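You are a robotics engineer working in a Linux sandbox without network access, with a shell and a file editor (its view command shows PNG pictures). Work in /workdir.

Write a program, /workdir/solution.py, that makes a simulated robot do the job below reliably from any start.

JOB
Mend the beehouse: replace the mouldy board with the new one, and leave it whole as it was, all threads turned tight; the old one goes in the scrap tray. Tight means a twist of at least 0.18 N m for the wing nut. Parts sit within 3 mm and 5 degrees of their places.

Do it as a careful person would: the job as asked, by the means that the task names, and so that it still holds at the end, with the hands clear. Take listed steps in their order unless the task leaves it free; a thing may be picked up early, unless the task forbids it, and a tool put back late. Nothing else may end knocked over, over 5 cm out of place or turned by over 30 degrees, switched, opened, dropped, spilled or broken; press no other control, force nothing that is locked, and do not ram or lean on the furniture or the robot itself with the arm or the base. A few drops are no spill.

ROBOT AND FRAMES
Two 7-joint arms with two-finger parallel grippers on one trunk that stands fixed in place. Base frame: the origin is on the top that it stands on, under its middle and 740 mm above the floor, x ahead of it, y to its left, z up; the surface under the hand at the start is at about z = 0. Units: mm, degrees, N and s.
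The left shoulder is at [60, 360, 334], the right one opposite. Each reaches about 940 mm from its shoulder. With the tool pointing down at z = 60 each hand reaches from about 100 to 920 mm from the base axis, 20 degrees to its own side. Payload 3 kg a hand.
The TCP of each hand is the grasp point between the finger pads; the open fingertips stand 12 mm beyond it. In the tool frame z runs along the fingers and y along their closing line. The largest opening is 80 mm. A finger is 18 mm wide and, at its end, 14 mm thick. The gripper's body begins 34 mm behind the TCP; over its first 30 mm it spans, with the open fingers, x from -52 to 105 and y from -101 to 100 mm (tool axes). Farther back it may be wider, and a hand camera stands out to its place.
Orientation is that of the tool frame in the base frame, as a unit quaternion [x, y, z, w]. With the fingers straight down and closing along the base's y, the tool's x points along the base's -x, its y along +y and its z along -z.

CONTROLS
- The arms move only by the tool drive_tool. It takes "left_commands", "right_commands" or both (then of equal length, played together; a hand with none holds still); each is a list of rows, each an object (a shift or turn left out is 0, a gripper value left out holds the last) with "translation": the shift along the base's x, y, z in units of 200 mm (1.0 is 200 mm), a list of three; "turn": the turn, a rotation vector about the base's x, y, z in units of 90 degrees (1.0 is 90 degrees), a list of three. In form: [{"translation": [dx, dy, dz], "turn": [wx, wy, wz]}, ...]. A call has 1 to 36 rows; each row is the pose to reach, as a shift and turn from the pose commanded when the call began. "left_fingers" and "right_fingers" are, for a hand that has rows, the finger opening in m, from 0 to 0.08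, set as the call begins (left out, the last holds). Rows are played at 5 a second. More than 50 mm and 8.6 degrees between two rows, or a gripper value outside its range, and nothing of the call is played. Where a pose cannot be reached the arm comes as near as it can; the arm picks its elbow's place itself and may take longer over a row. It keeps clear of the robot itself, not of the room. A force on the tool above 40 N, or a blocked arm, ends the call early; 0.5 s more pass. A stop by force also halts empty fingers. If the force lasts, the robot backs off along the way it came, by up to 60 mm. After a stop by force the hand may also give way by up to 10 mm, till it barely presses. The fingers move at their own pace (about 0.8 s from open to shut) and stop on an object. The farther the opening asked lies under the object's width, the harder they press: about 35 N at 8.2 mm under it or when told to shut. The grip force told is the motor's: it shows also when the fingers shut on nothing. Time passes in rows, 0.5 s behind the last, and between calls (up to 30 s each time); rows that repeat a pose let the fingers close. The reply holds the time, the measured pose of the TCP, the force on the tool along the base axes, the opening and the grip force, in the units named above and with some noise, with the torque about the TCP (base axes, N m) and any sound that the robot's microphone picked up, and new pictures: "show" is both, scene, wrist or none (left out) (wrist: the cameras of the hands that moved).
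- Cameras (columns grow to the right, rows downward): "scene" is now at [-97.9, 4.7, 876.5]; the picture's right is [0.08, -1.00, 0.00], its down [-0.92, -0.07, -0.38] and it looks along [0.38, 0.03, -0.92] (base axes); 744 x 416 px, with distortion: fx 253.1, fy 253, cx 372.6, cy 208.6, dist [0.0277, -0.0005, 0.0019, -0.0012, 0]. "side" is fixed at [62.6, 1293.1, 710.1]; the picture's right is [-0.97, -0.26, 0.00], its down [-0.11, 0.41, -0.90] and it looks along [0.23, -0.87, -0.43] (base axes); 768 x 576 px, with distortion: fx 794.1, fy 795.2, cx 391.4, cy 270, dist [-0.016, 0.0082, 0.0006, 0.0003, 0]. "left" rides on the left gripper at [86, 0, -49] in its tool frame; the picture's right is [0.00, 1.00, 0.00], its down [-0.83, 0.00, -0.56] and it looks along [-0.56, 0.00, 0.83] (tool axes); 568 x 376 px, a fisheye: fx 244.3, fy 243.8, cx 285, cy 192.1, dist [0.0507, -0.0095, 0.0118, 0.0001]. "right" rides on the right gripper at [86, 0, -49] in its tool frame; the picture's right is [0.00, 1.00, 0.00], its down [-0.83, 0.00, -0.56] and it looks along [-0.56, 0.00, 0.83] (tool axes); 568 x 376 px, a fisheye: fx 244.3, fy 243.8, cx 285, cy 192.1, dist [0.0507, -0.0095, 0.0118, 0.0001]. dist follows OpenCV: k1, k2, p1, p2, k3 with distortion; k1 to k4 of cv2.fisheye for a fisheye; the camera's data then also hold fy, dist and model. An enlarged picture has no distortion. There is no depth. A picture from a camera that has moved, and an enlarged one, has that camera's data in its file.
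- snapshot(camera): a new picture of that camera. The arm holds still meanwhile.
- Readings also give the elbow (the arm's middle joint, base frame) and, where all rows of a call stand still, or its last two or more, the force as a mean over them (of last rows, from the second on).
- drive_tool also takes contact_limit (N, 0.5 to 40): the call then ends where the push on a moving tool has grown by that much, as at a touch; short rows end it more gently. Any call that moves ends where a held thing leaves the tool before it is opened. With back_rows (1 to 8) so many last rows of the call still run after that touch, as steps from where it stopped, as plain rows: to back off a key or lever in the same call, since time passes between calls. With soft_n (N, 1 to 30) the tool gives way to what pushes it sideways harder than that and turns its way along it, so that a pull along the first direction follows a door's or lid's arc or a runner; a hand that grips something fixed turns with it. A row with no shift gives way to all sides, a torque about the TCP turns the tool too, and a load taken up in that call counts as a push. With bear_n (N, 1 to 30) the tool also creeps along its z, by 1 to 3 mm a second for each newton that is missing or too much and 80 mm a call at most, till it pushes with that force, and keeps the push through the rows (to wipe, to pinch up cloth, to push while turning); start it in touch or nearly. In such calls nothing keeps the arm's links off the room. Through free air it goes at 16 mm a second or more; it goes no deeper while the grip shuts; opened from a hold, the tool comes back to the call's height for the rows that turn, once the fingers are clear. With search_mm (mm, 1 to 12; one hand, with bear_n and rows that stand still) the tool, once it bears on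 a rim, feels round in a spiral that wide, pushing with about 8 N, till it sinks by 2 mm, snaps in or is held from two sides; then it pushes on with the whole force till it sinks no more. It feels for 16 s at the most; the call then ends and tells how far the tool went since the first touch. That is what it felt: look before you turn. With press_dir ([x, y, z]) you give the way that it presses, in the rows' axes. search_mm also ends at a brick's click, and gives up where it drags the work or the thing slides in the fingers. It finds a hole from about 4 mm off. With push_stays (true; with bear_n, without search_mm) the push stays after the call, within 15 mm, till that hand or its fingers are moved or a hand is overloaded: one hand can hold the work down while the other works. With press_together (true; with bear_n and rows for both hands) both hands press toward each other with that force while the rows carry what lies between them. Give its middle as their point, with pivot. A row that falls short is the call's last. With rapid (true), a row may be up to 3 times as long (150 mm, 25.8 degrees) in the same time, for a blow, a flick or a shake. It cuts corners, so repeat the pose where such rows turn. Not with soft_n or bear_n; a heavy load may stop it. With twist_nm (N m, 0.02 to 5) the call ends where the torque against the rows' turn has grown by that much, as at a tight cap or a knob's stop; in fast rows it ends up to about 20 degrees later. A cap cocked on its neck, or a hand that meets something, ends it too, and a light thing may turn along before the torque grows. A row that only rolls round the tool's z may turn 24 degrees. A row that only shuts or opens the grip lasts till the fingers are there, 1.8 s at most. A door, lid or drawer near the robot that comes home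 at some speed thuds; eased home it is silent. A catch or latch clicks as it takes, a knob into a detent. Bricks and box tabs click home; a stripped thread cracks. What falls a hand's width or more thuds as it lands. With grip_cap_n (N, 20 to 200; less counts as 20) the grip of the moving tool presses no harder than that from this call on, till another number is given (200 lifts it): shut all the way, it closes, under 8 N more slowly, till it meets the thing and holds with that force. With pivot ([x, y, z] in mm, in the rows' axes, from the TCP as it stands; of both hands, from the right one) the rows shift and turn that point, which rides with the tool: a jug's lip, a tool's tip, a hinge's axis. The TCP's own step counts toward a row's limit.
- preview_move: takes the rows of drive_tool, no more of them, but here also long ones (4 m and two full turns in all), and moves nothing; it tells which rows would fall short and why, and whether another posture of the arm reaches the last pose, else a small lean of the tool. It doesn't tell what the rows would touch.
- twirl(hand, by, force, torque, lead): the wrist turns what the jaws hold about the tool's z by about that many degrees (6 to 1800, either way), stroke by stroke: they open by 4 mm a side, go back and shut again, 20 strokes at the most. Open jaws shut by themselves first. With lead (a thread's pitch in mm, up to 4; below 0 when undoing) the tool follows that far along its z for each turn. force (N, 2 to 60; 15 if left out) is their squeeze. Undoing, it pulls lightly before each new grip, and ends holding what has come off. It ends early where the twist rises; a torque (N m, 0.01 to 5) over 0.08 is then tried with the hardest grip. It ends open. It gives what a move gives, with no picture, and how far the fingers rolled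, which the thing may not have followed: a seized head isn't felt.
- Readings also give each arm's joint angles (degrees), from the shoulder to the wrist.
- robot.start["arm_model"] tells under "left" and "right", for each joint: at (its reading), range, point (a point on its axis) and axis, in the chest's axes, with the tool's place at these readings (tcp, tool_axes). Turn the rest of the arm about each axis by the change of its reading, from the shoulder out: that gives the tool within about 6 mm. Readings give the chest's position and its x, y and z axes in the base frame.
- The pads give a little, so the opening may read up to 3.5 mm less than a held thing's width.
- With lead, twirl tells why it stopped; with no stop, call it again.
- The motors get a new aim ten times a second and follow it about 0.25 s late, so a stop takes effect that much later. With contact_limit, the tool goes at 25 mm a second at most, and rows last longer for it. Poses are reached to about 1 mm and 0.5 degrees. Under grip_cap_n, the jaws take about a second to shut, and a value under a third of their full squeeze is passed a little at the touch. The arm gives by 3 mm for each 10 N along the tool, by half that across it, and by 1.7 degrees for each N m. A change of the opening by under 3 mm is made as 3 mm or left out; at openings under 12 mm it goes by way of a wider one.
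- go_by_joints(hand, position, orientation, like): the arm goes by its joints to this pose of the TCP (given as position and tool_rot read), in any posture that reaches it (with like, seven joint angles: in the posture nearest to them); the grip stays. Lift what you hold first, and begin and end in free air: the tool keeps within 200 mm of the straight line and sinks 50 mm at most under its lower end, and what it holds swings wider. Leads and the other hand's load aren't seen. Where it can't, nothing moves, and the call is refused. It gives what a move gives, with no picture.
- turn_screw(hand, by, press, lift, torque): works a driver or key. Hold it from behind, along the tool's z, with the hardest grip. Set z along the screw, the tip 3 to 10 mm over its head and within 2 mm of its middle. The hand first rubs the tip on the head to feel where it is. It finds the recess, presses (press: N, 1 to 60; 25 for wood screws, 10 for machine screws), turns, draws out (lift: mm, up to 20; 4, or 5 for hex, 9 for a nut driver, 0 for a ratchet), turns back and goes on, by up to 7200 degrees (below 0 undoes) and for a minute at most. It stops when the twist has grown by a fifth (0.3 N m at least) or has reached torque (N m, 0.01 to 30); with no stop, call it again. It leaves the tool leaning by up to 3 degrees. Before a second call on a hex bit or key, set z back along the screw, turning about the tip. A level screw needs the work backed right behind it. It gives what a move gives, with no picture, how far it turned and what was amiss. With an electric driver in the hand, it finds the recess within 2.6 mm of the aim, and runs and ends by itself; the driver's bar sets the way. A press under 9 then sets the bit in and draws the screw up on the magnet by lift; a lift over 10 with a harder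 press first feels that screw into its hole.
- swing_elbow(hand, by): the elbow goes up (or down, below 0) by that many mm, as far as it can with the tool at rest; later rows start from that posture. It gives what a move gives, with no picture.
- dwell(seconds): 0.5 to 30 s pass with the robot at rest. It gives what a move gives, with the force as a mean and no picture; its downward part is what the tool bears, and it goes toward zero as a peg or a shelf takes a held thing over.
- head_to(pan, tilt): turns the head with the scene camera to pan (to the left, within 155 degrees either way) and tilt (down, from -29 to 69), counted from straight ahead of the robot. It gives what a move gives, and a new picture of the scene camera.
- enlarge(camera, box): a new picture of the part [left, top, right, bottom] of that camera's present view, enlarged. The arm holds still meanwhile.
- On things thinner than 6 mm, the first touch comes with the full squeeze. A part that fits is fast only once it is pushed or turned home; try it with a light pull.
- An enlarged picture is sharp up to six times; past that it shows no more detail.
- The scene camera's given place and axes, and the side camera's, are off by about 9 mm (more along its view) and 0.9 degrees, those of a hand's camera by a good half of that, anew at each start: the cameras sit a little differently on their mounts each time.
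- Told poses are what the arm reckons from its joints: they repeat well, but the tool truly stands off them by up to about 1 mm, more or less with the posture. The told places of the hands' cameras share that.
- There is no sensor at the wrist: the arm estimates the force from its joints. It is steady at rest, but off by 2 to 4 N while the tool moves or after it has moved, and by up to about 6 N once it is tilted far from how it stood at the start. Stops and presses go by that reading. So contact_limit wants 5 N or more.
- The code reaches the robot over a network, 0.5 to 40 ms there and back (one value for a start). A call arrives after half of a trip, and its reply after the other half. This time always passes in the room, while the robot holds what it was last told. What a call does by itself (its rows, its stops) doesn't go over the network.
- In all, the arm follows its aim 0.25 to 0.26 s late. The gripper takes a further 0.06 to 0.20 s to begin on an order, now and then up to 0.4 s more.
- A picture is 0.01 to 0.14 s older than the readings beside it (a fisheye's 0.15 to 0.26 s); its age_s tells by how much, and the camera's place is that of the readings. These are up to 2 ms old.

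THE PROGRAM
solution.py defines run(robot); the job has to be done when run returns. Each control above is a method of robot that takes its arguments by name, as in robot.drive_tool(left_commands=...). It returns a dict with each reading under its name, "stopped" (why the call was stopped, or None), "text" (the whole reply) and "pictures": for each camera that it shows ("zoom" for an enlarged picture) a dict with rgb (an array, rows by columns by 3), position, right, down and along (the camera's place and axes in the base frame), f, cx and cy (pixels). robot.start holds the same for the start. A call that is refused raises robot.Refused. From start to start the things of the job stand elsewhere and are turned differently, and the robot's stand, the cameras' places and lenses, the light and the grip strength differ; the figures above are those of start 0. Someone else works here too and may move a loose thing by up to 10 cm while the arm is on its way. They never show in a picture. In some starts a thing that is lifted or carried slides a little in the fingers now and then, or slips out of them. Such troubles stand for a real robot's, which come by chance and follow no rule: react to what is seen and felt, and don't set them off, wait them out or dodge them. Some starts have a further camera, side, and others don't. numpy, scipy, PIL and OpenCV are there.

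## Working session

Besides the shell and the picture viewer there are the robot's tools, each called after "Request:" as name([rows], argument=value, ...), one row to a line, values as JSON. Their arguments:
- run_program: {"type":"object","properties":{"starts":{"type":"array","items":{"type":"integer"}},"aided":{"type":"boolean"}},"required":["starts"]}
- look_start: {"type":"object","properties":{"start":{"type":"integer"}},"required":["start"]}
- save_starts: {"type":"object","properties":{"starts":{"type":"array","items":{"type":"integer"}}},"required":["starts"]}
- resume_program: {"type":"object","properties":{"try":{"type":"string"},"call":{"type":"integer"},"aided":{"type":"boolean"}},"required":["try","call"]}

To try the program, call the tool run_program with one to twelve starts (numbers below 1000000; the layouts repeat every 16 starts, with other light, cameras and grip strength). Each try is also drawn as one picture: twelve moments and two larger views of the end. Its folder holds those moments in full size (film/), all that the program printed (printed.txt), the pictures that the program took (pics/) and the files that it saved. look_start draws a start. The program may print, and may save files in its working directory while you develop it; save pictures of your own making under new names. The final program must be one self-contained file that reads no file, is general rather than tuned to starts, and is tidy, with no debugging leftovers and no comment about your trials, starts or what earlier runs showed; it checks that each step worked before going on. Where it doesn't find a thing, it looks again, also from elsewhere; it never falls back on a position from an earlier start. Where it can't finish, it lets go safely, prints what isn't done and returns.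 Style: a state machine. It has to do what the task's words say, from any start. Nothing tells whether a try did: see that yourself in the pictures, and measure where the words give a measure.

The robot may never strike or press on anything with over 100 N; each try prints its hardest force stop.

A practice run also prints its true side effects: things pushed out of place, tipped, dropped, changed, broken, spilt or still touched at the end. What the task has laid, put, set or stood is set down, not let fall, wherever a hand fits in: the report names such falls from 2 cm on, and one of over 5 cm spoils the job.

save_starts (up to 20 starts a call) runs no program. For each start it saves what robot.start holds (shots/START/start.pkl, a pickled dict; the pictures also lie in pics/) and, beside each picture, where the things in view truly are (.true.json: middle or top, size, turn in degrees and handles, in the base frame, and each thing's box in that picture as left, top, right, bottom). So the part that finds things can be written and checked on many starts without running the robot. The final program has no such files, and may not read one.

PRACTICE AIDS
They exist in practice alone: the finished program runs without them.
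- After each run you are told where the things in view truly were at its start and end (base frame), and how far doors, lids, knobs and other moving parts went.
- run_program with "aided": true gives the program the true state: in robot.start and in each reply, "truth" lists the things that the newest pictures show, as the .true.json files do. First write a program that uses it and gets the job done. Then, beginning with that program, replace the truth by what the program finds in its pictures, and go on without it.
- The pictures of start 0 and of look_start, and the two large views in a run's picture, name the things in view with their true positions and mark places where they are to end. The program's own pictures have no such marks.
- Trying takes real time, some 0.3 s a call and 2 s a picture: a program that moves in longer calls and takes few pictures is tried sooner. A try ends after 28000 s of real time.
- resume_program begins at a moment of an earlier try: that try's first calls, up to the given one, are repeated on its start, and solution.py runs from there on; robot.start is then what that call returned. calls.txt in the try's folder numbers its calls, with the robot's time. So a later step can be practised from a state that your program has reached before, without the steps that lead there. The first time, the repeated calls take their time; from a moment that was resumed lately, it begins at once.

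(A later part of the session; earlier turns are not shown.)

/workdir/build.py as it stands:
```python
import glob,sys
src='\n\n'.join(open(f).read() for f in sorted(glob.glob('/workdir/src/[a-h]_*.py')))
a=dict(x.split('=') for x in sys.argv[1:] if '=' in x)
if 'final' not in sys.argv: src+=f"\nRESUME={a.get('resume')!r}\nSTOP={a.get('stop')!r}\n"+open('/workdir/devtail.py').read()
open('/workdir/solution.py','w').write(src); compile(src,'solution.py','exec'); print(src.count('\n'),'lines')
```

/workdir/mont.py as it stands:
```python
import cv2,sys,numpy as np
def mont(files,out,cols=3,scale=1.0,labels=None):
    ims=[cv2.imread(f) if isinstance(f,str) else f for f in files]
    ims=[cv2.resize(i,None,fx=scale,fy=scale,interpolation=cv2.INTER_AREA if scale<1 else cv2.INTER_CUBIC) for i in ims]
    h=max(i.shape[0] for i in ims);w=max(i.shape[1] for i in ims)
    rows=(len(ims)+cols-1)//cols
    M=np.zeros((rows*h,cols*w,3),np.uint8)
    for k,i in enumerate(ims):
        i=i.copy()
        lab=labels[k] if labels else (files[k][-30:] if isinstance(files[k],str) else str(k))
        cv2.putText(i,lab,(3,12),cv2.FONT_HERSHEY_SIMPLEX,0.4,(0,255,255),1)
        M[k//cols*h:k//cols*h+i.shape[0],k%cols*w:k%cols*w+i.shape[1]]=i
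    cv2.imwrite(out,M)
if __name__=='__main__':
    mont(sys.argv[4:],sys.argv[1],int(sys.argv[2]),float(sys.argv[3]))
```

```bash
cd /workdir && cat src/f_hands.py
```

```text
# ---------------------------------------------------------------- handling

CRUISE, HOVER = 230, 45

# For each shape: the tool's pose on it, the opening with which to come and go, and the opening while it is held.
# A board is held off its middle, so that the rods pass on either side of the hand's body.
HOLDS = {BOARD: (grip(-12.7, 0, 14), 69, 57.4), ROOF: (grip(0, 0, 32), 60, 23.5), NUT: (grip(0, 0, 14), 46, 13.4)}
ODD_HOLDS = [grip(along, 0, 14 + lean / 10, 0, lean) for lean in (0, 12, 24, 34) for along in (-12.7, 15, -40, 40)]


class Hands:
    """Looking, taking and setting down, with one arm at work and the other at rest."""

    def __init__(self, robot, bench):
        self.bench = bench
        self.right = Arm(robot, 'right', grip(330, -380, 420))
        self.left = Arm(robot, 'left', grip(300, 620, 550))
        self.lookouts = {self.right: grip(330, -200, 330, 0, 20), self.left: grip(330, 480, 400, 0, 20)}

    def use(self, arm):
        other = self.left if arm is self.right else self.right
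        if not close(other.aim, other.rest, 10, 5):
            self.travel(other, other.rest)
        if arm.mount is None:
            self.calibrate(arm)

    def calibrate(self, arm):
        """Finds from the hand's own fingers where its camera sits."""
        for yaw in (0, 25, -25):
            self.travel(arm, flat(*self.lookouts[arm][:3, 3], yaw) @ grip(lean=20), 80)
            mount, share = mount_from_fingers(arm.look([90, 230, 480, 376]))
            if share > .75:
                arm.mount = mount
                return
        raise Mishap(f'the {arm.side} camera does not show the fingers clearly')

    def route(self, arm, goal, gap, then=()):
        """Rows to the goal, straight or over the things, whichever leaves more room; None if there is no way."""
        ways = []
        for height in (0, CRUISE, 340):
            poses = [arm.in_reach(at_height(pose, height)) for pose in (arm.aim, goal) if pose[2, 3] < height] + [goal]
            rooms = self.bench.clearances(arm, arm.path(*poses, pace=14), gap)
            if rooms.min() > 1:
                ways.append((np.square(np.maximum(28 - rooms, 0)).sum() + len(rooms), poses))
        for _, poses in sorted(ways, key=lambda way: way[0]):
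            if arm.can(arm.path(*poses, *then)):
                return arm.path(*poses) + [goal] * 2

    def travel(self, arm, goal, gap=None):
        rows = self.route(arm, goal, arm.gap if gap is None else gap)
        if not rows:
            raise Mishap(f'the {arm.side} hand has no free way')
        arm.play(rows, gap)

    def suits(self, arm, goal, gap, but=(), spare=0):
        """Whether the hand can come down to the goal from above."""
        if not arm.reaches(goal, spare):
            return False
        descent = [arm.in_reach(raised(goal, rise), 0) for rise in (0, HOVER / 2, HOVER)]
        return self.bench.clearances(arm, descent, gap, but, laden=False).min() > (1.5 if goal[2, 3] > 40 else 8 + spare / 2)

    def plan(self, arm, goals, gap, but=()):
        """The first goal that the arm can get to, and the rows that bring it above that goal."""
        for goal in islice((goal for goal in goals if self.suits(arm, goal, gap, but)), 15):
            self.use(arm)
            rows = self.route(arm, arm.in_reach(raised(goal, HOVER)), gap, [goal])
            if rows:
                return goal, rows
        return None, None

    def grips(self, arm, shape, pose, odd=False):
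        """Tool poses for holding a part, the handiest first."""
        for hold in ODD_HOLDS if odd else HOLDS[shape][:1]:
            goals = [pose @ flat(yaw=yaw) @ hold for yaw in (0, 180)]
            yield from sorted(goals, key=lambda goal: abs(arm.roll(goal) if shape is NUT else heading(goal)))

    def plan_grip(self, arm, part, odd=False):
        return self.plan(arm, self.grips(arm, part.shape, part.pose, odd), HOLDS[part.shape][1], [part])

    def find(self, thing):
        """Looks for a thing from one place after another, first from above its last place."""
        views = [(self.right, grip(260, 0, 400)), (self.left, self.lookouts[self.left]),
                 (self.right, self.lookouts[self.right]), (self.right, grip(330, 130, 380, 180)),
                 (self.right, grip(400, 220, 340, 0, 20)), (self.right, grip(520, -220, 340, 0, 20)),
                 (self.left, grip(400, 560, 340, -140))]
        if thing.offset is not None:
            x, y = thing.pose[:2, 3]
            arm = self.left if y > 300 else self.right
            above = flat(x, y, 330, arm.bearing(thing.pose)) @ grip(50, 0, 0, 0, 10)
            views.insert(0, (arm, arm.in_reach(above)))
        for arm, pose in views:
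            self.use(arm)
            rows = self.route(arm, pose, 80)
            if rows:
                arm.play(rows, 80)
                view = arm.look()
                self.bench.note_bare(view)
                if self.bench.spot(view, thing):
                    return view
        raise Mishap(f'the {thing.name} is not to be found')

    def view_house(self):
        """A look from close beside the house, which shows its rods and its top part."""
        arm, house = self.right, self.bench.house
        self.use(arm)
        yaw = 180 * (abs(wrap(heading(house.pose))) > 90)
        self.travel(arm, house.pose @ flat(yaw=yaw) @ grip(-12.7, -55, CRUISE - 20), 80)
        view = arm.look()
        if not self.bench.spot(view, house):
            raise Mishap('the beehouse is not as it should be', house)
        return view

    def approach(self, arm, part, odd=False):
        """Brings the open hand above the part and looks at it there. Returns the pose in which to grip it."""
        on_rods = part.carrier is self.bench.house and part.shape is not NUT
        for _ in range(4):
            goal, rows = self.plan_grip(arm, part, odd)
            if not rows:
                raise OutOfReach(f'the {arm.side} hand cannot get at the {part.name}', part)
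            arm.play(rows, HOLDS[part.shape][1])
            hold, seen = inv(part.pose) @ goal, self.bench.house if on_rods else part
            if not self.bench.spot(arm.look(), seen):
                raise Mishap(f'the {part.name} is not where it was', seen)
            for yaw in (0, 180):
                if close(part.pose @ flat(yaw=yaw) @ hold, goal, 6, 5):
                    return part.pose @ flat(yaw=yaw) @ hold
        raise Mishap(f'the {part.name} is seen somewhere else each time', part)

    def seize(self, arm, part, odd=False):
        """Shuts the fingers on a part, without lifting it."""
        goal = self.approach(arm, part, odd)
        arm.move(arm.in_reach(raised(goal, 22), 0), pace=12, settle=0)
        if arm.feel(goal, 10) > 1.5 and arm.feel(goal, 10) > 1.5:
            raise Mishap(f'something is in the way at the {part.name}', part)
        arm.move(gap=0, settle=1)
        if abs(arm.gap - HOLDS[part.shape][2]) > 3:
            raise Mishap(f'the fingers did not shut on the {part.name}', part)

    def lift(self, arm, part):
        """Lifts a seized part clear of the bench, or of the rods."""
        rise = ROD_TOP + 22 - part.pose[2, 3] if part.carrier is self.bench.house else HOVER
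        part.carrier, part.offset, arm.held = arm, inv(arm.aim) @ part.pose, part
        arm.move(arm.in_reach(raised(arm.aim, rise)), pace=8)
        self.check_hold(arm)

    def take(self, arm, part, odd=False):
        self.seize(arm, part, odd)
        self.lift(arm, part)

    def check_hold(self, arm):
        """Looks how the held part now lies between the fingers."""
        part, view = arm.held, arm.look()
        if abs(arm.gap - HOLDS[part.shape][2]) < 4:
            for reach in (7, 16):
                pose, share = fit_in_hand(view, part.shape, part.pose, reach)
                if share > .55:
                    part.set(pose, arm)
                    return view
        raise Mishap(f'the {part.name} has slipped')

    def let_go(self, arm, part, rise):
        arm.held = None
        arm.move(arm.in_reach(raised(arm.aim, rise)), gap=HOLDS[part.shape][1], pace=15)
        return arm.look()

    def lower(self, arm, place):
        """Lowers the held part until it touches. Returns how far above the place it then is."""
        part = arm.held
        goal = arm.in_reach(raised(place, -6) @ inv(part.offset), 0)
        for _ in range(2):
            height = arm.feel(goal, 7) - 6
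            if height < 2.5:
                break
        return height

    def set_down(self, arm, places, carrier=None):
        """Sets the held part down at the first of the places that suits, on the bench or in the tray."""
        part, but = arm.held, [carrier]
        for _ in range(4):
            places_now = [carrier.pose @ place for place in places] if carrier else places
            goals = (place @ inv(part.offset) for place in places_now)
            goal, rows = self.plan(arm, map(arm.in_reach, goals) if carrier else goals, arm.gap, but)
            if not rows:
                raise Mishap(f'there is no place for the {part.name}')
            arm.play(rows)
            place = goal @ part.offset
            view = self.check_hold(arm)
            if not carrier:
                break
            before = carrier.pose
            if not self.bench.track(view, carrier):
                raise Mishap(f'the {carrier.name} is not where it was', carrier)
            if close(before, carrier.pose, 4, 3):
                break
        place = flat(*place[:2, 3], TRAY_FLOOR if carrier else 0, heading(place))
        arm.move(arm.in_reach(raised(place, 14) @ inv(part.offset), 0), pace=12, settle=0)
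        if self.lower(arm, place) > 9:
            raise Mishap(f'something lies under the {part.name}')
        part.set(place, carrier)
        if not self.bench.spot(self.let_go(arm, part, HOVER), part):
            raise Mishap(f'the {part.name} does not lie where it was put', part)

    def park(self, arm):
        """Lays the held part aside, where the right hand can take it again."""
        part = arm.held
        yaws = (0, 180, 90, -90) if arm is self.left else sorted((0, 180, 90, -90), key=lambda yaw: abs(heading(flat(yaw=yaw) @ inv(part.offset))))
        places = (place for place in self.bench.free_places(part, yaws) if self.takes(self.right, part, place))
        self.set_down(arm, places)

    def takes(self, arm, part, pose, odd=False):
        """Whether the hand could take the part, with ease, if it lay at this pose."""
        return any(arm.reaches(raised(goal, HOVER), 15) and self.suits(arm, goal, HOLDS[part.shape][1], [part], 15)
                   for goal in self.grips(arm, part.shape, pose, odd))

    def thread(self):
        """Lowers the part in the right hand over the rods to its place. False if it has to be gripped anew first."""
        arm, bench = self.right, self.bench
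        part, house = arm.held, bench.house

        def over(place, y=0):
            return at_height(flat(y=y) @ place, ROD_TOP + (20 if y else 9)) @ inv(part.offset)

        for attempt in range(4):
            turns = (0,) if part.shape is BOARD else (0, 180) if part.shape is ROOF else range(0, 360, 30)
            home = min((part.home @ flat(yaw=yaw) for yaw in turns), key=lambda home: abs(heading(over(house.pose @ home))))
            self.travel(arm, over(house.pose @ home, -30 if part.shape is NUT else -80))
            if not bench.spot(self.check_hold(arm), house):
                raise Mishap('the beehouse is not where it was', house)
            place = house.pose @ home
            self.travel(arm, raised(over(place), 10))
            self.check_hold(arm)
            if not self.suits(arm, place @ inv(part.offset), arm.gap):
                return False
            arm.move(over(place), pace=6)
            height = self.lower(arm, place)
            if height < min(9, ROD_TOP - 2.5 - place[2, 3]):
                part.set(place, house)
                view = self.let_go(arm, part, HOVER)
                if not (bench.track(view, part) if part.shape is NUT else bench.track(view, house) and bench.sits(view, part)):
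                    raise Mishap(f'the {part.name} does not sit on the rods', part)
                return True
            arm.move(raised(over(place), 12), pace=8)
        return False

    def drag(self, part):
        """Draws a board that no hand can grip into the open, with the shut fingertips on its top."""
        bench = self.bench
        least = min(bench.room(part.shape, part.pose, [part]) - 2, 12)
        for shift in sorted(grid(steps(210, 30), steps(210, 30), [0]), key=norm):
            way = [frame(shift * share) @ part.pose for share in np.linspace(0, 1, 6)]
            if norm(shift) < 55 or not (self.takes(self.right, part, way[-1]) or self.takes(self.left, part, way[-1], True)):
                continue
            if min(bench.room(part.shape, pose, [part]) for pose in way[1:]) < least:
                continue
            ahead = 50 * (shift @ part.pose[:3, 0]) / norm(shift)
            for arm in (self.right, self.left):
                goals = sorted((arm.in_reach(part.pose @ grip(ahead, 0, 28, yaw), 12) for yaw in range(0, 360, 20)),
                               key=lambda goal: abs(arm.roll(goal)))
                goals = (goal for goal in goals if goal[2, 2] < -.8
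                         and all(self.suits(arm, pose @ inv(part.pose) @ goal, 0, [part]) for pose in way))
                goal, rows = self.plan(arm, goals, 0, [part])
                if rows:
                    return self.draw(arm, part, goal, rows, shift)
        raise Mishap(f'no hand can get at the {part.name}', part)

    def draw(self, arm, part, goal, rows, shift):
        before = part.pose
        arm.play(rows, 0)
        if not self.bench.spot(arm.look(), part):
            raise Mishap(f'the {part.name} is not where it was', part)
        if apart(before, part.pose) > 8:
            return
        arm.move(raised(goal, 14), pace=12, settle=0)
        if arm.feel(raised(goal, -8), 6) > 2:
            arm.play(arm.path(frame(shift) @ arm.aim, pace=6), bear_n=8)
            part.set(frame(shift) @ part.pose)
        arm.move(arm.in_reach(raised(arm.aim, 60)), pace=15)
        self.find(part)
```

```bash
cd /workdir && cat src/g_nuts.py src/h_job.py; cat t16.py
```

```text
# ---------------------------------------------------------------- wing nuts

PITCH, TIGHT = 1.0, .18


class Winder:
    """Turns a wing nut on its rod in strokes of the right wrist. The pads hold its hub, and the wings lie between them."""

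    def __init__(self, hands, nut):
        self.arm, self.bench, self.nut = hands.right, hands.bench, nut
        hands.seize(self.arm, nut)

    @property
    def height(self):
        return self.nut.offset[2, 3]

    def roll(self, angle, rise, gap):
        arm, count = self.arm, int(np.ceil(abs(angle) / 23))
        rows = [raised(arm.aim @ flat(yaw=-angle * share), rise * share) for share in np.arange(1, count + 1) / count]
        arm.play([arm.aim] * (gap is not None) + rows + rows[-1:] * (count == 1), gap)

    def turn(self, angle):
        """One stroke by up to this angle, anticlockwise above 0; with a new grip first if the wrist needs it."""
        way, grip_anew = np.sign(angle), None
        if 92 - way * self.arm.roll(self.arm.aim) < min(abs(angle), 30):
            self.roll(-180 * way, 0, HOLDS[NUT][1])
            grip_anew = 0
        angle = way * min(abs(angle), 92 - way * self.arm.roll(self.arm.aim), 180)
        self.roll(angle, PITCH * angle / 360, grip_anew)
        self.nut.offset = raised(self.nut.offset @ flat(yaw=angle), PITCH * angle / 360)
        if abs(self.arm.gap - HOLDS[NUT][2]) > 4:
            raise Mishap(f'the fingers have lost the {self.nut.name}', self.nut)

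    def turn_to(self, height):
        while abs(height - self.height) > .02:
            self.turn(360 * (height - self.height) / PITCH)

    def is_fast(self):
        """Whether the nut withstands a light pull."""
        arm = self.arm
        start, level = arm.aim, arm.pose[2, 3]
        arm.move(raised(start, 2.5), settle=1)
        fast = arm.pose[2, 3] - level < 1.4
        if fast:
            arm.move(start, settle=0)
        return fast

    def undo(self):
        self.turn_to(max(self.height, NUT_START - .5))
        while self.is_fast():
            if self.height > NUT_START + 3:
                raise Mishap(f'the {self.nut.name} does not come off')
            self.turn(180)

    def start(self):
        """Presses the nut lightly on the rod and turns it until the thread has taken."""
        arm = self.arm
        for _ in range(3):
            arm.move(raised(arm.aim, -1), settle=0)
            self.turn_to(self.height - 1.5 * PITCH)
            arm.move(raised(arm.aim, 1), settle=0)
            if self.is_fast():
                return
            self.nut.offset = raised(self.nut.offset, 1.5 * PITCH)
            arm.move(raised(arm.aim, 1.5 * PITCH - 2.5), settle=0)
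        raise Mishap(f'the thread of the {self.nut.name} does not take')

    def tighten(self):
        """Runs the nut down and turns it, in small steps, until it stands fast. Returns the twist that it then bears."""
        arm, house = self.arm, self.bench.house
        idle, twists, step, yaw = [], [], 12, None
        while self.height > NUT_SEAT + 1.05 * PITCH:
            self.turn(360 * (NUT_SEAT + PITCH - self.height) / PITCH)
            idle.append(arm.twist)
        while self.height > NUT_SEAT - 3 * PITCH:
            self.turn(-step)
            if step == 12 and len(twists) < 6:
                idle.append(arm.twist)
            twists.append(arm.twist - np.mean(idle))
            if step == 12 and len(twists) > 3 and np.mean(twists[-4:]) > .1:
                step = 5
                self.bench.track(arm.look(), house)
                yaw = heading(house.pose)
            if twists[-1] > .3:
                twist = np.mean([self.turn(-.5) or arm.twist for _ in range(5)]) - np.mean(idle)
                self.bench.track(arm.look(), house)
                if twist > .36 or yaw is not None and wrap(yaw - heading(house.pose)) > 3:
                    self.nut.offset = at_height(self.nut.offset, NUT_SEAT)
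                    return twist
        raise Mishap(f'the {self.nut.name} does not get tight')
# ---------------------------------------------------------------- the job


class Job:
    """The state machine. Each state does one step, checks it, and returns the next state."""

    def __init__(self, robot):
        self.bench = Bench()
        self.hands = Hands(robot, self.bench)
        self.origin = self.mouldy = None
        self.aside, self.tight = [], []
        self.state, self.mishaps = self.survey, 0

    def run(self):
        while self.state:
            try:
                self.state = self.state()
            except Mishap as mishap:
                print('Mishap:', mishap)
                self.mishaps += 1
                if self.mishaps > 14:
                    return self.give_up()
                self.state = partial(self.recover, mishap, self.state)

    def survey(self):
        bench = self.bench
        view = self.hands.find(bench.house)
        for thing in (bench.leaflet, bench.tray, bench.new):
            if not bench.spot(view, thing):
                self.hands.find(thing)
        bench.note_bare(view)
        self.hands.view_house()
        self.origin = bench.house.pose
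        return partial(self.fetch, bench.new, self.unscrew)

    def fetch(self, part, then):
        """Brings a part to where the right hand can take it: by passing it on, or else by drawing it out."""
        hands = self.hands
        for _ in range(4):
            if hands.plan_grip(hands.right, part)[1]:
                return then
            arm = next((arm for arm in (hands.left, hands.right) if part.shape is BOARD and hands.plan_grip(arm, part, True)[1]), None)
            if arm:
                hands.take(arm, part, True)
                hands.park(arm)
            else:
                hands.drag(part)
        raise Mishap(f'the {part.name} stays out of reach', part)

    def unscrew(self):
        hands = self.hands
        nut = next((nut for nut in self.bench.nuts if nut.carrier is self.bench.house), None)
        if not nut:
            return self.unstack
        Winder(hands, nut).undo()
        hands.lift(hands.right, nut)
        hands.park(hands.right)
        return self.unscrew

    def unstack(self):
        hands, part = self.hands, self.bench.top()
        if part is self.bench.house:
            print('No board is mouldy.')
            return self.restack
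        if part.shape is BOARD and not part.colours and self.bench.examine(hands.view_house(), part):
            self.mouldy = part
        if part not in self.aside:
            self.aside.append(part)
        if part is self.mouldy:
            self.aside[-1], self.bench.new.home = self.bench.new, part.home
            return self.scrap
        hands.take(hands.right, part)
        hands.park(hands.right)
        return self.unstack

    def scrap(self):
        hands, bench = self.hands, self.bench
        if self.mouldy.carrier is not bench.tray:
            hands.take(hands.right, self.mouldy)
            yaws = sorted((0, 180), key=lambda yaw: abs(hands.right.roll(bench.tray.pose @ flat(yaw=yaw) @ inv(self.mouldy.offset))))
            hands.set_down(hands.right, [flat(z=TRAY_FLOOR, yaw=yaw) for yaw in yaws], bench.tray)
        if bench.top() is not bench.house:
            bench.examine(hands.view_house(), bench.top())
        return self.restack

    def restack(self):
        part = next((part for part in reversed(self.aside) if part.carrier is not self.bench.house), None)
        if not part:
            return self.fasten
        self.mount(part)
        return self.restack

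    def mount(self, part):
        hands = self.hands
        hands.take(hands.right, part)
        if not hands.thread():
            raise Mishap(f'the {part.name} does not go on the rods as it is held')

    def fasten(self):
        hands = self.hands
        nut = next((nut for nut in self.bench.nuts if nut not in self.tight), None)
        if not nut:
            return self.square
        if nut.carrier is not self.bench.house:
            self.mount(nut)
        winder = Winder(hands, nut)
        if winder.height > NUT_START - PITCH:
            winder.start()
        twist = winder.tighten()
        hands.let_go(hands.right, nut, HOVER)
        print(f'The {nut.name} bears {twist:.2f} N m.')
        if twist < TIGHT:
            raise Mishap(f'the house turns before the {nut.name} is tight')
        self.tight.append(nut)
        return self.fasten

    def square(self):
        """Slides the house back by its ridge, if the work has shifted it."""
        hands, house = self.hands, self.bench.house
        for _ in range(3):
            hands.view_house()
            if close(house.pose, self.origin, 2, 2):
                break
            hands.seize(hands.right, self.bench.roof)
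            hands.right.move(self.origin @ inv(house.pose) @ hands.right.aim, pace=2, turn=2)
            house.set(self.origin)
            hands.let_go(hands.right, self.bench.roof, CRUISE - hands.right.aim[2, 3])
        return self.inspect

    def inspect(self):
        if self.mouldy:
            self.hands.find(self.mouldy)
            if self.mouldy.carrier is not self.bench.tray:
                return self.scrap
        self.hands.travel(self.hands.right, self.hands.right.rest)
        print('Done.')

    def recover(self, mishap, state):
        """Frees the hands, finds again what was lost, and goes back to the state that failed."""
        hands, bench = self.hands, self.bench
        for arm in (hands.right, hands.left):
            part = arm.held
            if part and abs(arm.gap - HOLDS[part.shape][2]) > 4:
                arm.held, mishap.lost = None, part
                part.set(flat(*part.pose[:2, 3], 0, heading(part.pose)))
            if arm.aim[2, 3] < CRUISE:
                arm.move(arm.in_reach(at_height(arm.aim, CRUISE)), gap=None if arm.held else min(arm.gap + 33, 80), pace=15)
            if arm.held:
                hands.check_hold(arm)
                hands.park(arm)
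        if isinstance(mishap, OutOfReach):
            return partial(self.fetch, mishap.lost, state)
        if mishap.lost:
            hands.find(mishap.lost)
        return state

    def give_up(self):
        print('Not done.')


def run(robot):
    Job(robot).run()
from off import *
LF={0:(600,98,-88),1:(583,154,-90),2:(577,0,-88),3:(604,224,-91),4:(572,89,-79),5:(570,48,-84),6:(504,89,-89),7:(577,78,-85),8:(555,70,-84),9:(528,94,-74),10:(611,217,-102),11:(596,206,-94),12:(585,155,-74),13:(589,198,-92),14:(549,165,-85),15:(571,181,-101)}
LY={0:((208,-84,-75),(267,373,-178),(285,170)),1:((295,-125,-122),(359,345,76),(235,170)),2:((204,-145,-94),(319,343,-78),(285,120)),3:((278,-190,-58),(279,360,136),(285,120)),4:((211,-167,-107),(218,496,-48),(285,120)),5:((257,-72,-75),(354,325,56),(285,170)),6:((329,-289,-81),(298,359,52),(285,120)),7:((318,-216,-74),(271,435,126),(285,170)),8:((229,-183,-113),(409,387,143),(235,170)),9:((383,-301,-52),(104,195,92),(235,70)),10:((334,-250,-119),(228,275,131),(285,120)),11:((309,-180,-67),(357,373,-75),(285,220)),12:((198,-141,-80),(267,589,-16),(285,220)),13:((339,-151,-99),(331,385,-166),(235,120)),14:((230,-160,-105),(289,402,-61),(285,220)),15:((437,-149,-104),(299,446,1),(285,120))}
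class R:
    def __init__(s,n): s.start=pickle.load(open(f'shots/{n}/start.pkl','rb'))
    def preview_move(s,**k): return {'text':''}
def setup(n):
    J=Job(R(n)); b,h=J.bench,J.hands; t,w,H=LY[n]; F=lambda p:flat(p[0],p[1],0,p[2]+90)
    b.tray.set(F(t)); b.new.set(F(w)); b.house.set(flat(*H)); b.leaflet.set(F(LF[n])); b.bare[:]=True
    for a in(h.left,h.right): a.aim=a.pose=a.rest; a.mount=CAMERA
    return J,b,h
P=lambda p:f'({p[0,3]:.0f},{p[1,3]:.0f},{heading(p):.0f},{np.degrees(np.arccos(np.clip(abs(p[2,2]),0,1))):.0f})'
def park(h,b,arm,part,goal):
    arm.held=part; arm.aim=arm.pose=goal; part.set(part.pose,arm); arm.gap=HOLDS[part.shape][2]; arm.aim=arm.pose=arm.in_reach(at_height(goal,215))
    out=[]
    def sd(arm,places,c=None):
        g,rows=h.plan(arm,(p@inv(part.offset) for p in places),arm.gap); out.append(g)
    h.set_down=sd; h.park(arm); g=out[0]
    if g is None: arm.held=None; part.offset=None; return 'NONE'
    part.set(g@part.offset); arm.held=None; arm.aim=arm.pose=arm.rest; return P(part.pose)
if __name__=='__main__':
  for n in range(16):
    t=time.time(); J,b,h=setup(n); s=f'{n}: '
    g,rows=h.plan_grip(h.right,b.new)
    if rows: s+='direct '+P(g)
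    else:
        for arm in(h.left,h.right):
            g,rows=h.plan_grip(arm,b.new,True)
            if rows: s+=f'{arm.side} {P(g)} -> '+park(h,b,arm,b.new,g); break
        else:
            h.draw=lambda arm,part,goal,rows,shift:(part.set(frame(shift)@part.pose),f'drag {arm.side} {P(goal)} {shift}')[1]
            try: s+=h.drag(b.new)
            except Mishap as e: s+=str(e)
    for part in b.nuts+[b.roof,b.boards[5],b.boards[4]]:
        if part.shape is NUT: part.offset=part.offset@flat(yaw=90)
        g,rows=h.plan_grip(h.right,part)
        s+=' '+(park(h,b,h.right,part,g) if rows else 'NOGRIP')
    m=b.boards[3]; g,rows=h.plan_grip(h.right,m); arm=h.right
    if rows:
        arm.held=m; arm.aim=arm.pose=g; m.set(m.pose,arm); arm.aim=arm.pose=at_height(g,200); arm.gap=57.4
        yaws=sorted((0,180),key=lambda yaw:abs(arm.roll(b.tray.pose@flat(yaw=yaw)@inv(m.offset))))
        g,rows=h.plan(arm,(arm.in_reach(b.tray.pose@flat(z=4,yaw=y)@inv(m.offset)) for y in yaws),arm.gap,[b.tray]); s+=' tray '+(P(g) if rows else 'NONE')
    else: s+=' NOGRIP mouldy'
    print(s,round(time.time()-t,1))
```

```bash
cd /workdir && python build.py stop=unscrew && cat off.py && ls runs | tail -5
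```

```text
1418 lines
import glob,pickle,sys,time
for f in sorted(glob.glob('/workdir/src/[a-h]_*.py')): exec(compile(open(f).read(),f,'exec'))
from mont import mont
np.set_printoptions(precision=2,suppress=True,linewidth=190)
def load(run):
    D=pickle.load(open(f'/workdir/runs/{run}/data.pkl','rb'))
    return D[1] if isinstance(D,tuple) else D
def mk(d,mount=CAMERA): return View(d['pic'],d['p'],d['gap'],mount)
def draw(v,E,scale=1,im=None,col=(255,255,0),camera=None):
    if im is None: im=cv2.resize(v.picture['rgb'][...,::-1].copy(),None,fx=scale,fy=scale,interpolation=cv2.INTER_CUBIC)
    for u in v.pixels(E[:,:3],camera):
        if np.abs(u).max()<3000: cv2.circle(im,(int(((u[0]+.5)*scale-.5)*16),int(((u[1]+.5)*scale-.5)*16)),12,col,-1,cv2.LINE_AA,4)
    return im
def ortho(v,pose,hx,hy,res=.25,tick=10):
    g=grid(steps(hy,res)[::-1],steps(hx,res))[:,::-1]; n=len(steps(hy,res))
    uv=v.pixels(carry(pose,np.c_[g,0*g[:,0]])).reshape(n,-1,2).astype(np.float32)
    im=cv2.remap(v.picture['rgb'][...,::-1].copy(),uv,None,cv2.INTER_CUBIC)
    im=(255*(im/255)**.7).astype(np.uint8)
    for x in np.arange(-(hx//tick)*tick,hx,tick):
        for y in np.arange(-(hy//tick)*tick,hy,tick):
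            cv2.drawMarker(im,(round((x+hx)/res),round((hy-y)/res)),(255,255,0) if x and y else (0,0,255),cv2.MARKER_CROSS,3)
    return im
010_start11
010_start13
010_start5
011_start11
012_start11
```

Request:
run_program(starts=[0,4,9,12], aided=true)

```text
start 0: the program ran to its end; ended at 45 s after 38 calls; force stops 0; side effects: none; picture: runs/013_start0/film.png
truly, at the start (base frame, mm): blue nest board middle [285.0, 170.0, 30.0], turned -90.0 degrees; white nest board middle [285.0, 170.0, 46.0], turned -90.0 degrees; red nest board middle [285.0, 170.0, 62.0], turned -90.0 degrees; new board middle [267.0, 373.0, 8.0], turned -178.0 degrees; green nest board middle [285.0, 170.0, 94.0], turned -90.0 degrees; orange nest board middle [285.0, 170.0, 110.0], turned -90.0 degrees; nest roof middle [285.0, 170.0, 133.0], turned -90.0 degrees; wing nut middle [240.0, 170.0, 158.0], turned -90.0 degrees; wing nut middle [330.0, 170.0, 158.0], turned -90.0 degrees; mouldy board middle [285.0, 170.0, 78.0], turned -90.0 degrees; scrap tray top [208.0, -84.0, 4.0], turned -75.0 degrees; leaflet middle [600.0, 98.0, 133.0], turned -88.0 degrees
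truly, at the end (base frame, mm): blue nest board middle [285.0, 170.0, 30.0], turned -90.0 degrees; white nest board middle [285.0, 170.0, 46.0], turned -90.0 degrees; red nest board middle [285.0, 170.0, 62.0], turned -90.0 degrees; new board middle [375.0, 6.0, 8.0], turned 180.0 degrees; green nest board middle [285.0, 170.0, 94.0], turned -90.0 degrees; orange nest board middle [285.0, 170.0, 110.0], turned -90.0 degrees; nest roof middle [285.0, 170.0, 133.0], turned -90.0 degrees; wing nut middle [240.0, 170.0, 158.0], turned -90.0 degrees; wing nut middle [330.0, 170.0, 158.0], turned -90.0 degrees; mouldy board middle [285.0, 170.0, 78.0], turned -90.0 degrees; scrap tray top [208.0, -84.0, 4.0], turned -75.0 degrees; scrap tray middle [208.0, -84.0, 14.0], turned -75.0 degrees; slate foot middle [285.0, 170.0, 81.0], turned -90.0 degrees; leaflet middle [600.0, 98.0, 133.0], turned -88.0 degrees

start 4: the program ran to its end; ended at 49 s after 35 calls; force stops 0; side effects: none; picture: runs/013_start4/film.png
truly, at the start (base frame, mm): blue nest board middle [285.0, 120.0, 30.0], turned -90.0 degrees; white nest board middle [285.0, 120.0, 46.0], turned -90.0 degrees; red nest board middle [285.0, 120.0, 62.0], turned -90.0 degrees; new board middle [218.0, 496.0, 8.0], turned -48.0 degrees; green nest board middle [285.0, 120.0, 94.0], turned -90.0 degrees; orange nest board middle [285.0, 120.0, 110.0], turned -90.0 degrees; nest roof middle [285.0, 120.0, 133.0], turned -90.0 degrees; wing nut middle [240.0, 120.0, 158.0], turned -90.0 degrees; wing nut middle [330.0, 120.0, 158.0], turned -90.0 degrees; mouldy board middle [285.0, 120.0, 78.0], turned -90.0 degrees; scrap tray top [211.0, -167.0, 4.0], turned -107.0 degrees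; leaflet middle [572.0, 89.0, 133.0], turned -79.0 degrees; slate foot middle [285.0, 120.0, 81.0], turned -90.0 degrees
truly, at the end (base frame, mm): blue nest board middle [285.0, 120.0, 30.0], turned -90.0 degrees; white nest board middle [285.0, 120.0, 46.0], turned -90.0 degrees; red nest board middle [285.0, 120.0, 62.0], turned -90.0 degrees; new board middle [285.0, 290.0, 8.0], turned -90.0 degrees; green nest board middle [285.0, 120.0, 94.0], turned -90.0 degrees; orange nest board middle [285.0, 120.0, 110.0], turned -90.0 degrees; nest roof middle [285.0, 120.0, 133.0], turned -90.0 degrees; wing nut middle [240.0, 120.0, 158.0], turned -90.0 degrees; wing nut middle [330.0, 120.0, 158.0], turned -90.0 degrees; mouldy board middle [285.0, 120.0, 78.0], turned -90.0 degrees; scrap tray top [211.0, -167.0, 4.0], turned -107.0 degrees

start 9: the program ran to its end; ended at 646 s after 141 calls; force stops 0; side effects: none; picture: runs/013_start9/film.png
truly, at the start (base frame, mm): blue nest board middle [235.0, 70.0, 30.0], turned -90.0 degrees; white nest board middle [235.0, 70.0, 46.0], turned -90.0 degrees; red nest board middle [235.0, 70.0, 62.0], turned -90.0 degrees; new board middle [104.0, 195.0, 8.0], turned 92.0 degrees; green nest board middle [235.0, 70.0, 94.0], turned -90.0 degrees; orange nest board middle [235.0, 70.0, 110.0], turned -90.0 degrees; nest roof middle [235.0, 70.0, 133.0], turned -90.0 degrees; wing nut middle [190.0, 70.0, 158.0], turned -90.0 degrees; wing nut middle [280.0, 70.0, 158.0], turned -90.0 degrees; mouldy board middle [235.0, 70.0, 78.0], turned -90.0 degrees; scrap tray top [383.0, -301.0, 4.0], turned -52.0 degrees; leaflet middle [528.0, 94.0, 133.0], turned -74.0 degrees; scrap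 tray middle [383.0, -301.0, 14.0], turned -52.0 degrees
truly, at the end (base frame, mm): blue nest board middle [235.0, 70.0, 30.0], turned -90.0 degrees; white nest board middle [235.0, 70.0, 46.0], turned -90.0 degrees; red nest board middle [235.0, 70.0, 62.0], turned -90.0 degrees; new board middle [104.0, 195.0, 8.0], turned 92.0 degrees; green nest board middle [235.0, 70.0, 94.0], turned -90.0 degrees; orange nest board middle [235.0, 70.0, 110.0], turned -90.0 degrees; nest roof middle [235.0, 70.0, 133.0], turned -90.0 degrees; wing nut middle [190.0, 70.0, 158.0], turned -90.0 degrees; wing nut middle [280.0, 70.0, 158.0], turned -90.0 degrees; mouldy board middle [235.0, 70.0, 78.0], turned -90.0 degrees; scrap tray top [383.0, -301.0, 4.0], turned -52.0 degrees; slate foot middle [235.0, 70.0, 81.0], turned -90.0 degrees; leaflet middle [528.0, 94.0, 133.0], turned -74.0 degrees
Mishap: no hand can get at the new board
Mishap: no hand can get at the new board
Mishap: no hand can get at the new board
Mishap: no hand can get at the new board
Mishap: no hand can get at the new board
Mishap: no hand can get at the new board
Mishap: no hand can get at the new board
Mishap: no hand can get at the new board
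Mishap: no hand can get at the new board
Mishap: no hand can get at the new board
Mishap: no hand can get at the new board
Mishap: no hand can get at the new board
Mishap: no hand can get at the new board
Mishap: no hand can get at the new board
Mishap: no hand can get at the new board
Not done.

start 12: the program ran to its end; ended at 55 s after 35 calls; force stops 0; side effects: none; picture: runs/013_start12/film.png
truly, at the start (base frame, mm): blue nest board middle [285.0, 220.0, 30.0], turned -90.0 degrees; white nest board middle [285.0, 220.0, 46.0], turned -90.0 degrees; red nest board middle [285.0, 220.0, 62.0], turned -90.0 degrees; new board middle [267.0, 589.0, 8.0], turned -16.0 degrees; green nest board middle [285.0, 220.0, 94.0], turned -90.0 degrees; orange nest board middle [285.0, 220.0, 110.0], turned -90.0 degrees; nest roof middle [285.0, 220.0, 133.0], turned -90.0 degrees; wing nut middle [240.0, 220.0, 158.0], turned -90.0 degrees; wing nut middle [330.0, 220.0, 158.0], turned -90.0 degrees; mouldy board middle [285.0, 220.0, 78.0], turned -90.0 degrees; scrap tray top [198.0, -141.0, 4.0], turned -80.0 degrees; leaflet middle [585.0, 155.0, 133.0], turned -74.0 degrees
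truly, at the end (base frame, mm): blue nest board middle [285.0, 220.0, 30.0], turned -90.0 degrees; white nest board middle [285.0, 220.0, 46.0], turned -90.0 degrees; red nest board middle [285.0, 220.0, 62.0], turned -90.0 degrees; new board middle [286.0, 50.0, 8.0], turned -90.0 degrees; green nest board middle [285.0, 220.0, 94.0], turned -90.0 degrees; orange nest board middle [285.0, 220.0, 110.0], turned -90.0 degrees; nest roof middle [285.0, 220.0, 133.0], turned -90.0 degrees; wing nut middle [240.0, 220.0, 158.0], turned -90.0 degrees; wing nut middle [330.0, 220.0, 158.0], turned -90.0 degrees; mouldy board middle [285.0, 220.0, 78.0], turned -90.0 degrees; scrap tray top [198.0, -141.0, 4.0], turned -80.0 degrees
```

```bash
cd /workdir; cat runs/013_start0/log.txt; echo ------; head -60 runs/013_start9/log.txt | cut -c1-420
```

```text
== survey at call 0
> find beehouse
#2 2.2 l n7 [299.9 620.0 549.7] -0 F[-0 -2 -1] T-0.06 g80.0 j-40 e639  
#4 5.0 r n10 [329.4 -199.9 330.1] 0 F[1 1 1] T-0.04 g80.0 j26 e648  
   look 0 #5
   mount [ 1.2 -1.5 -6.7] 0.94
#7 8.9 r n8 [260.5 0.3 400.2] -0 F[-0 0 0] T-0.03 g80.0 j53 e650  
   look 1 #8
   seek [288.0 162.0 118.0 -0.0] 0.86
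   track beehouse True 0.85 [284.1 170.7 0.0 0.4] err[-0.9 0.7 -70.0 0.4] tilt0
   seek [600.0 96.0 0.0 -0.0] 0.86
   track leaflet True 0.71 [601.6 100.3 0.0 1.9] 
   seek [210.0 -84.0 0.0 15.0] 0.93
   track scrap tray True 0.74 [205.0 -82.0 0.0 15.7] err[-3.0 2.0 10.0 0.7] tiltNone
   seek [264.0 372.0 0.0 -90.0] 0.95
   end 0.67
   track new board True 0.92 [265.1 373.5 0.0 -88.0] err[-1.9 0.5 0.0 0.0] tilt0
> view_house
#10 14.9 r n7 [271.7 115.0 209.6] 1 F[-1 -0 2] T-0.01 g80.0 j68 e641  
   look 2 #11
   track beehouse True 0.69 [284.2 169.9 0.0 0.3] err[-0.8 -0.1 -70.0 0.3] tilt0
== fetch at call 11
   preview right hand would fall short: row 14, 15, 16, 17, 18 (row 14: the arm would meet the other arm; short by 11.0 mm and 0.0 degrees; another posture of the arm reaches the last pose)
   preview right hand would fall short: row 19, 20, 21, 22, 23 (row 19: the arm would meet the other arm; short by 20.0 mm and 0.0 degrees; another posture of the arm reaches the last pose)
   preview right hand would fall short: row 14, 15, 16, 17, 18 (row 14: the arm would meet the other arm; short by 11.0 mm and 0.0 degrees; another posture of the arm reaches the last pose)
   preview right hand would fall short: row 19, 20, 21, 22, 23 (row 19: the arm would meet the other arm; short by 20.0 mm and 0.0 degrees; another posture of the arm reaches the last pose)
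   preview right hand would fall short: row 14, 15, 16, 17, 18 (row 14: the arm would meet the other arm; short by 43.0 mm and 0.0 degrees; another posture of the arm reaches the last pose)
   preview right hand would fall short: row 18, 19, 20, 21, 22, 23 (row 18: the arm would meet the other arm; short by 10.0 mm and 0.0 degrees; another posture of the arm reaches the last pose)
> seize right new board 
   preview right hand would fall short: row 14, 15, 16, 17, 18 (row 14: the arm would meet the other arm; short by 11.0 mm and 0.0 degrees; another posture of the arm reaches the last pose)
   preview right hand would fall short: row 19, 20, 21, 22, 23 (row 19: the arm would meet the other arm; short by 20.0 mm and 0.0 degrees; another posture of the arm reaches the last pose)
   preview right hand would fall short: row 14, 15, 16, 17, 18 (row 14: the arm would meet the other arm; short by 43.0 mm and 0.0 degrees; another posture of the arm reaches the last pose)
   preview right hand would fall short: row 18, 19, 20, 21, 22, 23 (row 18: the arm would meet the other arm; short by 10.0 mm and 0.0 degrees; another posture of the arm reaches the last pose)
#24 24.8 r n19 [266.7 334.1 59.1] 92 F[0 -1 1] T0.06 g69.0 j10 e370  
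   look 3 #25
   end 0.78
   track new board True 0.93 [267.0 372.4 0.0 -88.2] err[-0.0 -0.6 0.0 -0.2] tilt0
#26 26.3 r n2 [268.1 331.7 35.4] 92 F[-0 -0 3] T0.05 g69.0 j11 e361  
#27 27.8 r n5 [268.1 332.2 14.2] 92 F[-2 -0 2] T0.09 g69.0 j10 e350  
#28 29.6 r n2 [268.3 332.2 14.3] 92 F[-2 -1 3] T0.09 g57.5 j10 e350  
#29 31.8 r n8 [268.3 332.1 59.2] 92 F[-1 -1 -0] T0.04 g57.5 j11 e373  
   look 4 #30
   fit [-0.2  0.1 -0.2] [-0.1 -0.3  0.1] 0.94
   hold new board [-40.2  -0.1  14.2] err[0.1 -0.6 0.2 0.0] tilt0
> set_down right 
#32 39.1 r n26 [374.7 -36.0 58.7] 90 F[-0 -0 1] T-0.09 g57.5 j8 e418  
   look 5 #33
   fit [ 0.1 -0.   0. ] [-0.  -0.1  0. ] 0.91
   hold new board [-40.1  -0.1  14.2] err[0.1 -0.8 0.7 -0.3] tilt0
#34 40.7 r n3 [375.0 -34.6 27.3] 90 F[-1 -1 2] T-0.03 g57.5 j9 e406  
#35 42.2 r n4 [374.9 -34.4 14.7] 90 F[-2 -2 3] T0.01 g57.5 j9 e397 stopped in row 4 (right hand): the force on the tool changed by as much as was asked; the  
   lower 0.8
#36 44.1 r n6 [374.5 -34.6 59.5] 90 F[-0 -1 -0] T0.06 g69.5 j8 e419  
   look 6 #37
   end 1.35
   track new board True 0.9 [375.0 6.0 0.0 -89.8] err[0.0 0.0 0.0 0.2] tilt0
------
== survey at call 0
> find beehouse
#2 3.9 l n14 [299.5 620.3 549.9] 0 F[0 1 -3] T-0.14 g80.0 j-32 e630  
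#4 6.2 r n8 [329.8 -200.1 329.8] -0 F[0 -0 1] T0.22 g80.0 j19 e647  
   look 0 #5
   mount [ 0.6 -0.4 -0.1] 0.96
#7 9.8 r n8 [260.0 -0.2 399.7] 0 F[0 -0 2] T0.13 g80.0 j47 e641  
   look 1 #8
   seek [240.0 66.0 118.0 -0.0] 0.95
   track beehouse True 0.85 [236.0 68.5 0.0 -0.2] err[1.0 -1.5 -70.0 -0.2] tilt0
   seek [528.0 84.0 0.0 15.0] 0.91
   track leaflet True 0.56 [530.6 92.5 0.0 15.8] err[2.6 -1.5 -0.5 -0.2] tilt0
   seek [378.0 -300.0 0.0 40.0] 0.96
   track scrap tray True 0.89 [383.2 -300.6 0.0 37.7] err[0.2 0.4 10.0 -0.3] tiltNone
   seek [144.0 192.0 0.0 -0.0] 0.66
   track new board False 0.46 [144.0 192.0 0.0 -0.0] err[40.0 -3.0 0.0 178.0] tilt0
> find new board
#10 14.5 r n3 [260.2 0.4 400.9] -0 F[-0 -0 0] T0.10 g80.0 j46 e641  
   look 2 #11
   seek [162.0 192.0 0.0 -0.0] 0.66
   track new board False 0.35 [162.0 192.0 0.0 -0.0] err[58.0 -3.0 0.0 178.0] tilt0
#13 18.6 r n13 [329.9 -380.1 419.5] 0 F[1 0 1] T0.03 g80.0 j2 e583  
#15 20.7 l n7 [329.8 479.8 399.9] 0 F[0 2 -2] T0.05 g80.0 j-14 e639  
   look 3 #16
   mount [-3.7  0.5  2. ] 0.92
#18 23.3 l n3 [329.8 480.0 400.0] 0 F[-0 2 -2] T0.13 g80.0 j-14 e639  
   look 4 #19
   seek [108.0 198.0 0.0 -0.0] 0.97
   end -0.82
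   track new board True 0.77 [104.8 192.1 0.0 -177.5] err[0.8 -2.9 0.0 0.5] tilt0
> view_house
#21 25.9 l n7 [299.9 620.9 550.5] -0 F[1 3 -2] T-0.22 g80.0 j-32 e630  
#23 29.8 r n15 [222.9 13.8 209.8] 0 F[0 -1 -0] T0.05 g80.0 j55 e655  
   look 5 #24
   track beehouse True 0.72 [235.0 70.1 0.0 -0.1] err[0.0 0.1 -70.0 -0.1] tilt0
== fetch at call 24
> drag new board
   preview right hand would fall short: row 13, 14, 15, 16, 17, 18, 19 (row 13: the arm would meet the other arm; short by 8.0 mm and 219.0 degrees; another posture of the arm reaches the last pose)
   preview right hand would fall short: row 14, 15, 16, 17, 18, 19, 20, 21 (row 14: the arm would meet the robot's body; short by 3.0 mm and 99.0 degrees; another posture of the arm reaches the last pose)
PRINT Mishap: no hand can get at the new board
== recover at call 26
#27 71.2 r n5 [222.6 13.8 230.4] 0 F[0 -0 -1] T-0.05 g80.0 j54 e654  
> find new board
   preview right hand would fall short: row 7, 8, 9, 10, 11 (row 7: the arm would meet the other arm; short by 24.0 mm and 7.0 degrees; no clear posture reaches the last pose from here)
   preview right hand would fall short: row 7, 8, 9, 10, 11 (row 7: the arm would meet the other arm; short by 24.0 mm and 7.0 degrees; no clear posture reaches the last pose from here)
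   preview right hand would fall short: row 10, 11, 12, 13, 14, 15 (row 10: the arm would meet the other arm; short by 13.0 mm and 4.0 degrees; no clear posture reaches the last pose from here)
#32 73.3 r n6 [260.5 -0.8 399.2] 0 F[1 -1 -0] T-0.04 g80.0 j48 e643  
   look 6 #33
   end 0.0
   track new board True 0.86 [106.7 192.7 0.0 -178.1] err[2.7 -2.3 0.0 -0.1] tilt0
== fetch at call 33
> drag new board
   preview right hand would fall short: row 24, 25, 26, 27, 28, 29, 30, 31, 32, 33, 34, 35, 36 (row 24: the arm would meet the other arm; short by 4.0 mm and 142.0 degrees; no clear posture reaches the last pose from here; it does with the tool turned by [7.0, 13.0, 0.0] degrees about the base axes)
   preview right hand would fall short: row 12, 13, 14, 15, 16, 17, 18, 19 (row 12: the arm would meet the robot's body; short by 4.0 mm and 96.0 degrees; no clear posture reaches the last pose from here; it does with the tool turned by [7.0, 13.0, 0.0] degrees about the base axes)
PRINT Mishap: no hand can get at the new board
== recover at call 35
> find new board
   preview right hand would fall short: row 8, 9, 10, 11 (row 8: the arm would meet the other arm; short by 19.0 mm and 5.0 degrees; no clear posture reaches the last pose from here)
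   preview right hand would fall short: row 8, 9, 10, 11 (row 8: the arm would meet the other arm; short by 19.0 mm and 5.0 degrees; no clear posture reaches the last pose from here)
   preview right hand would fall short: row 8, 9, 10, 11, 12 (row 8: the arm would meet the other arm; short by 14.0 mm and 4.0 degrees; no clear posture reaches the last pose from here)
```

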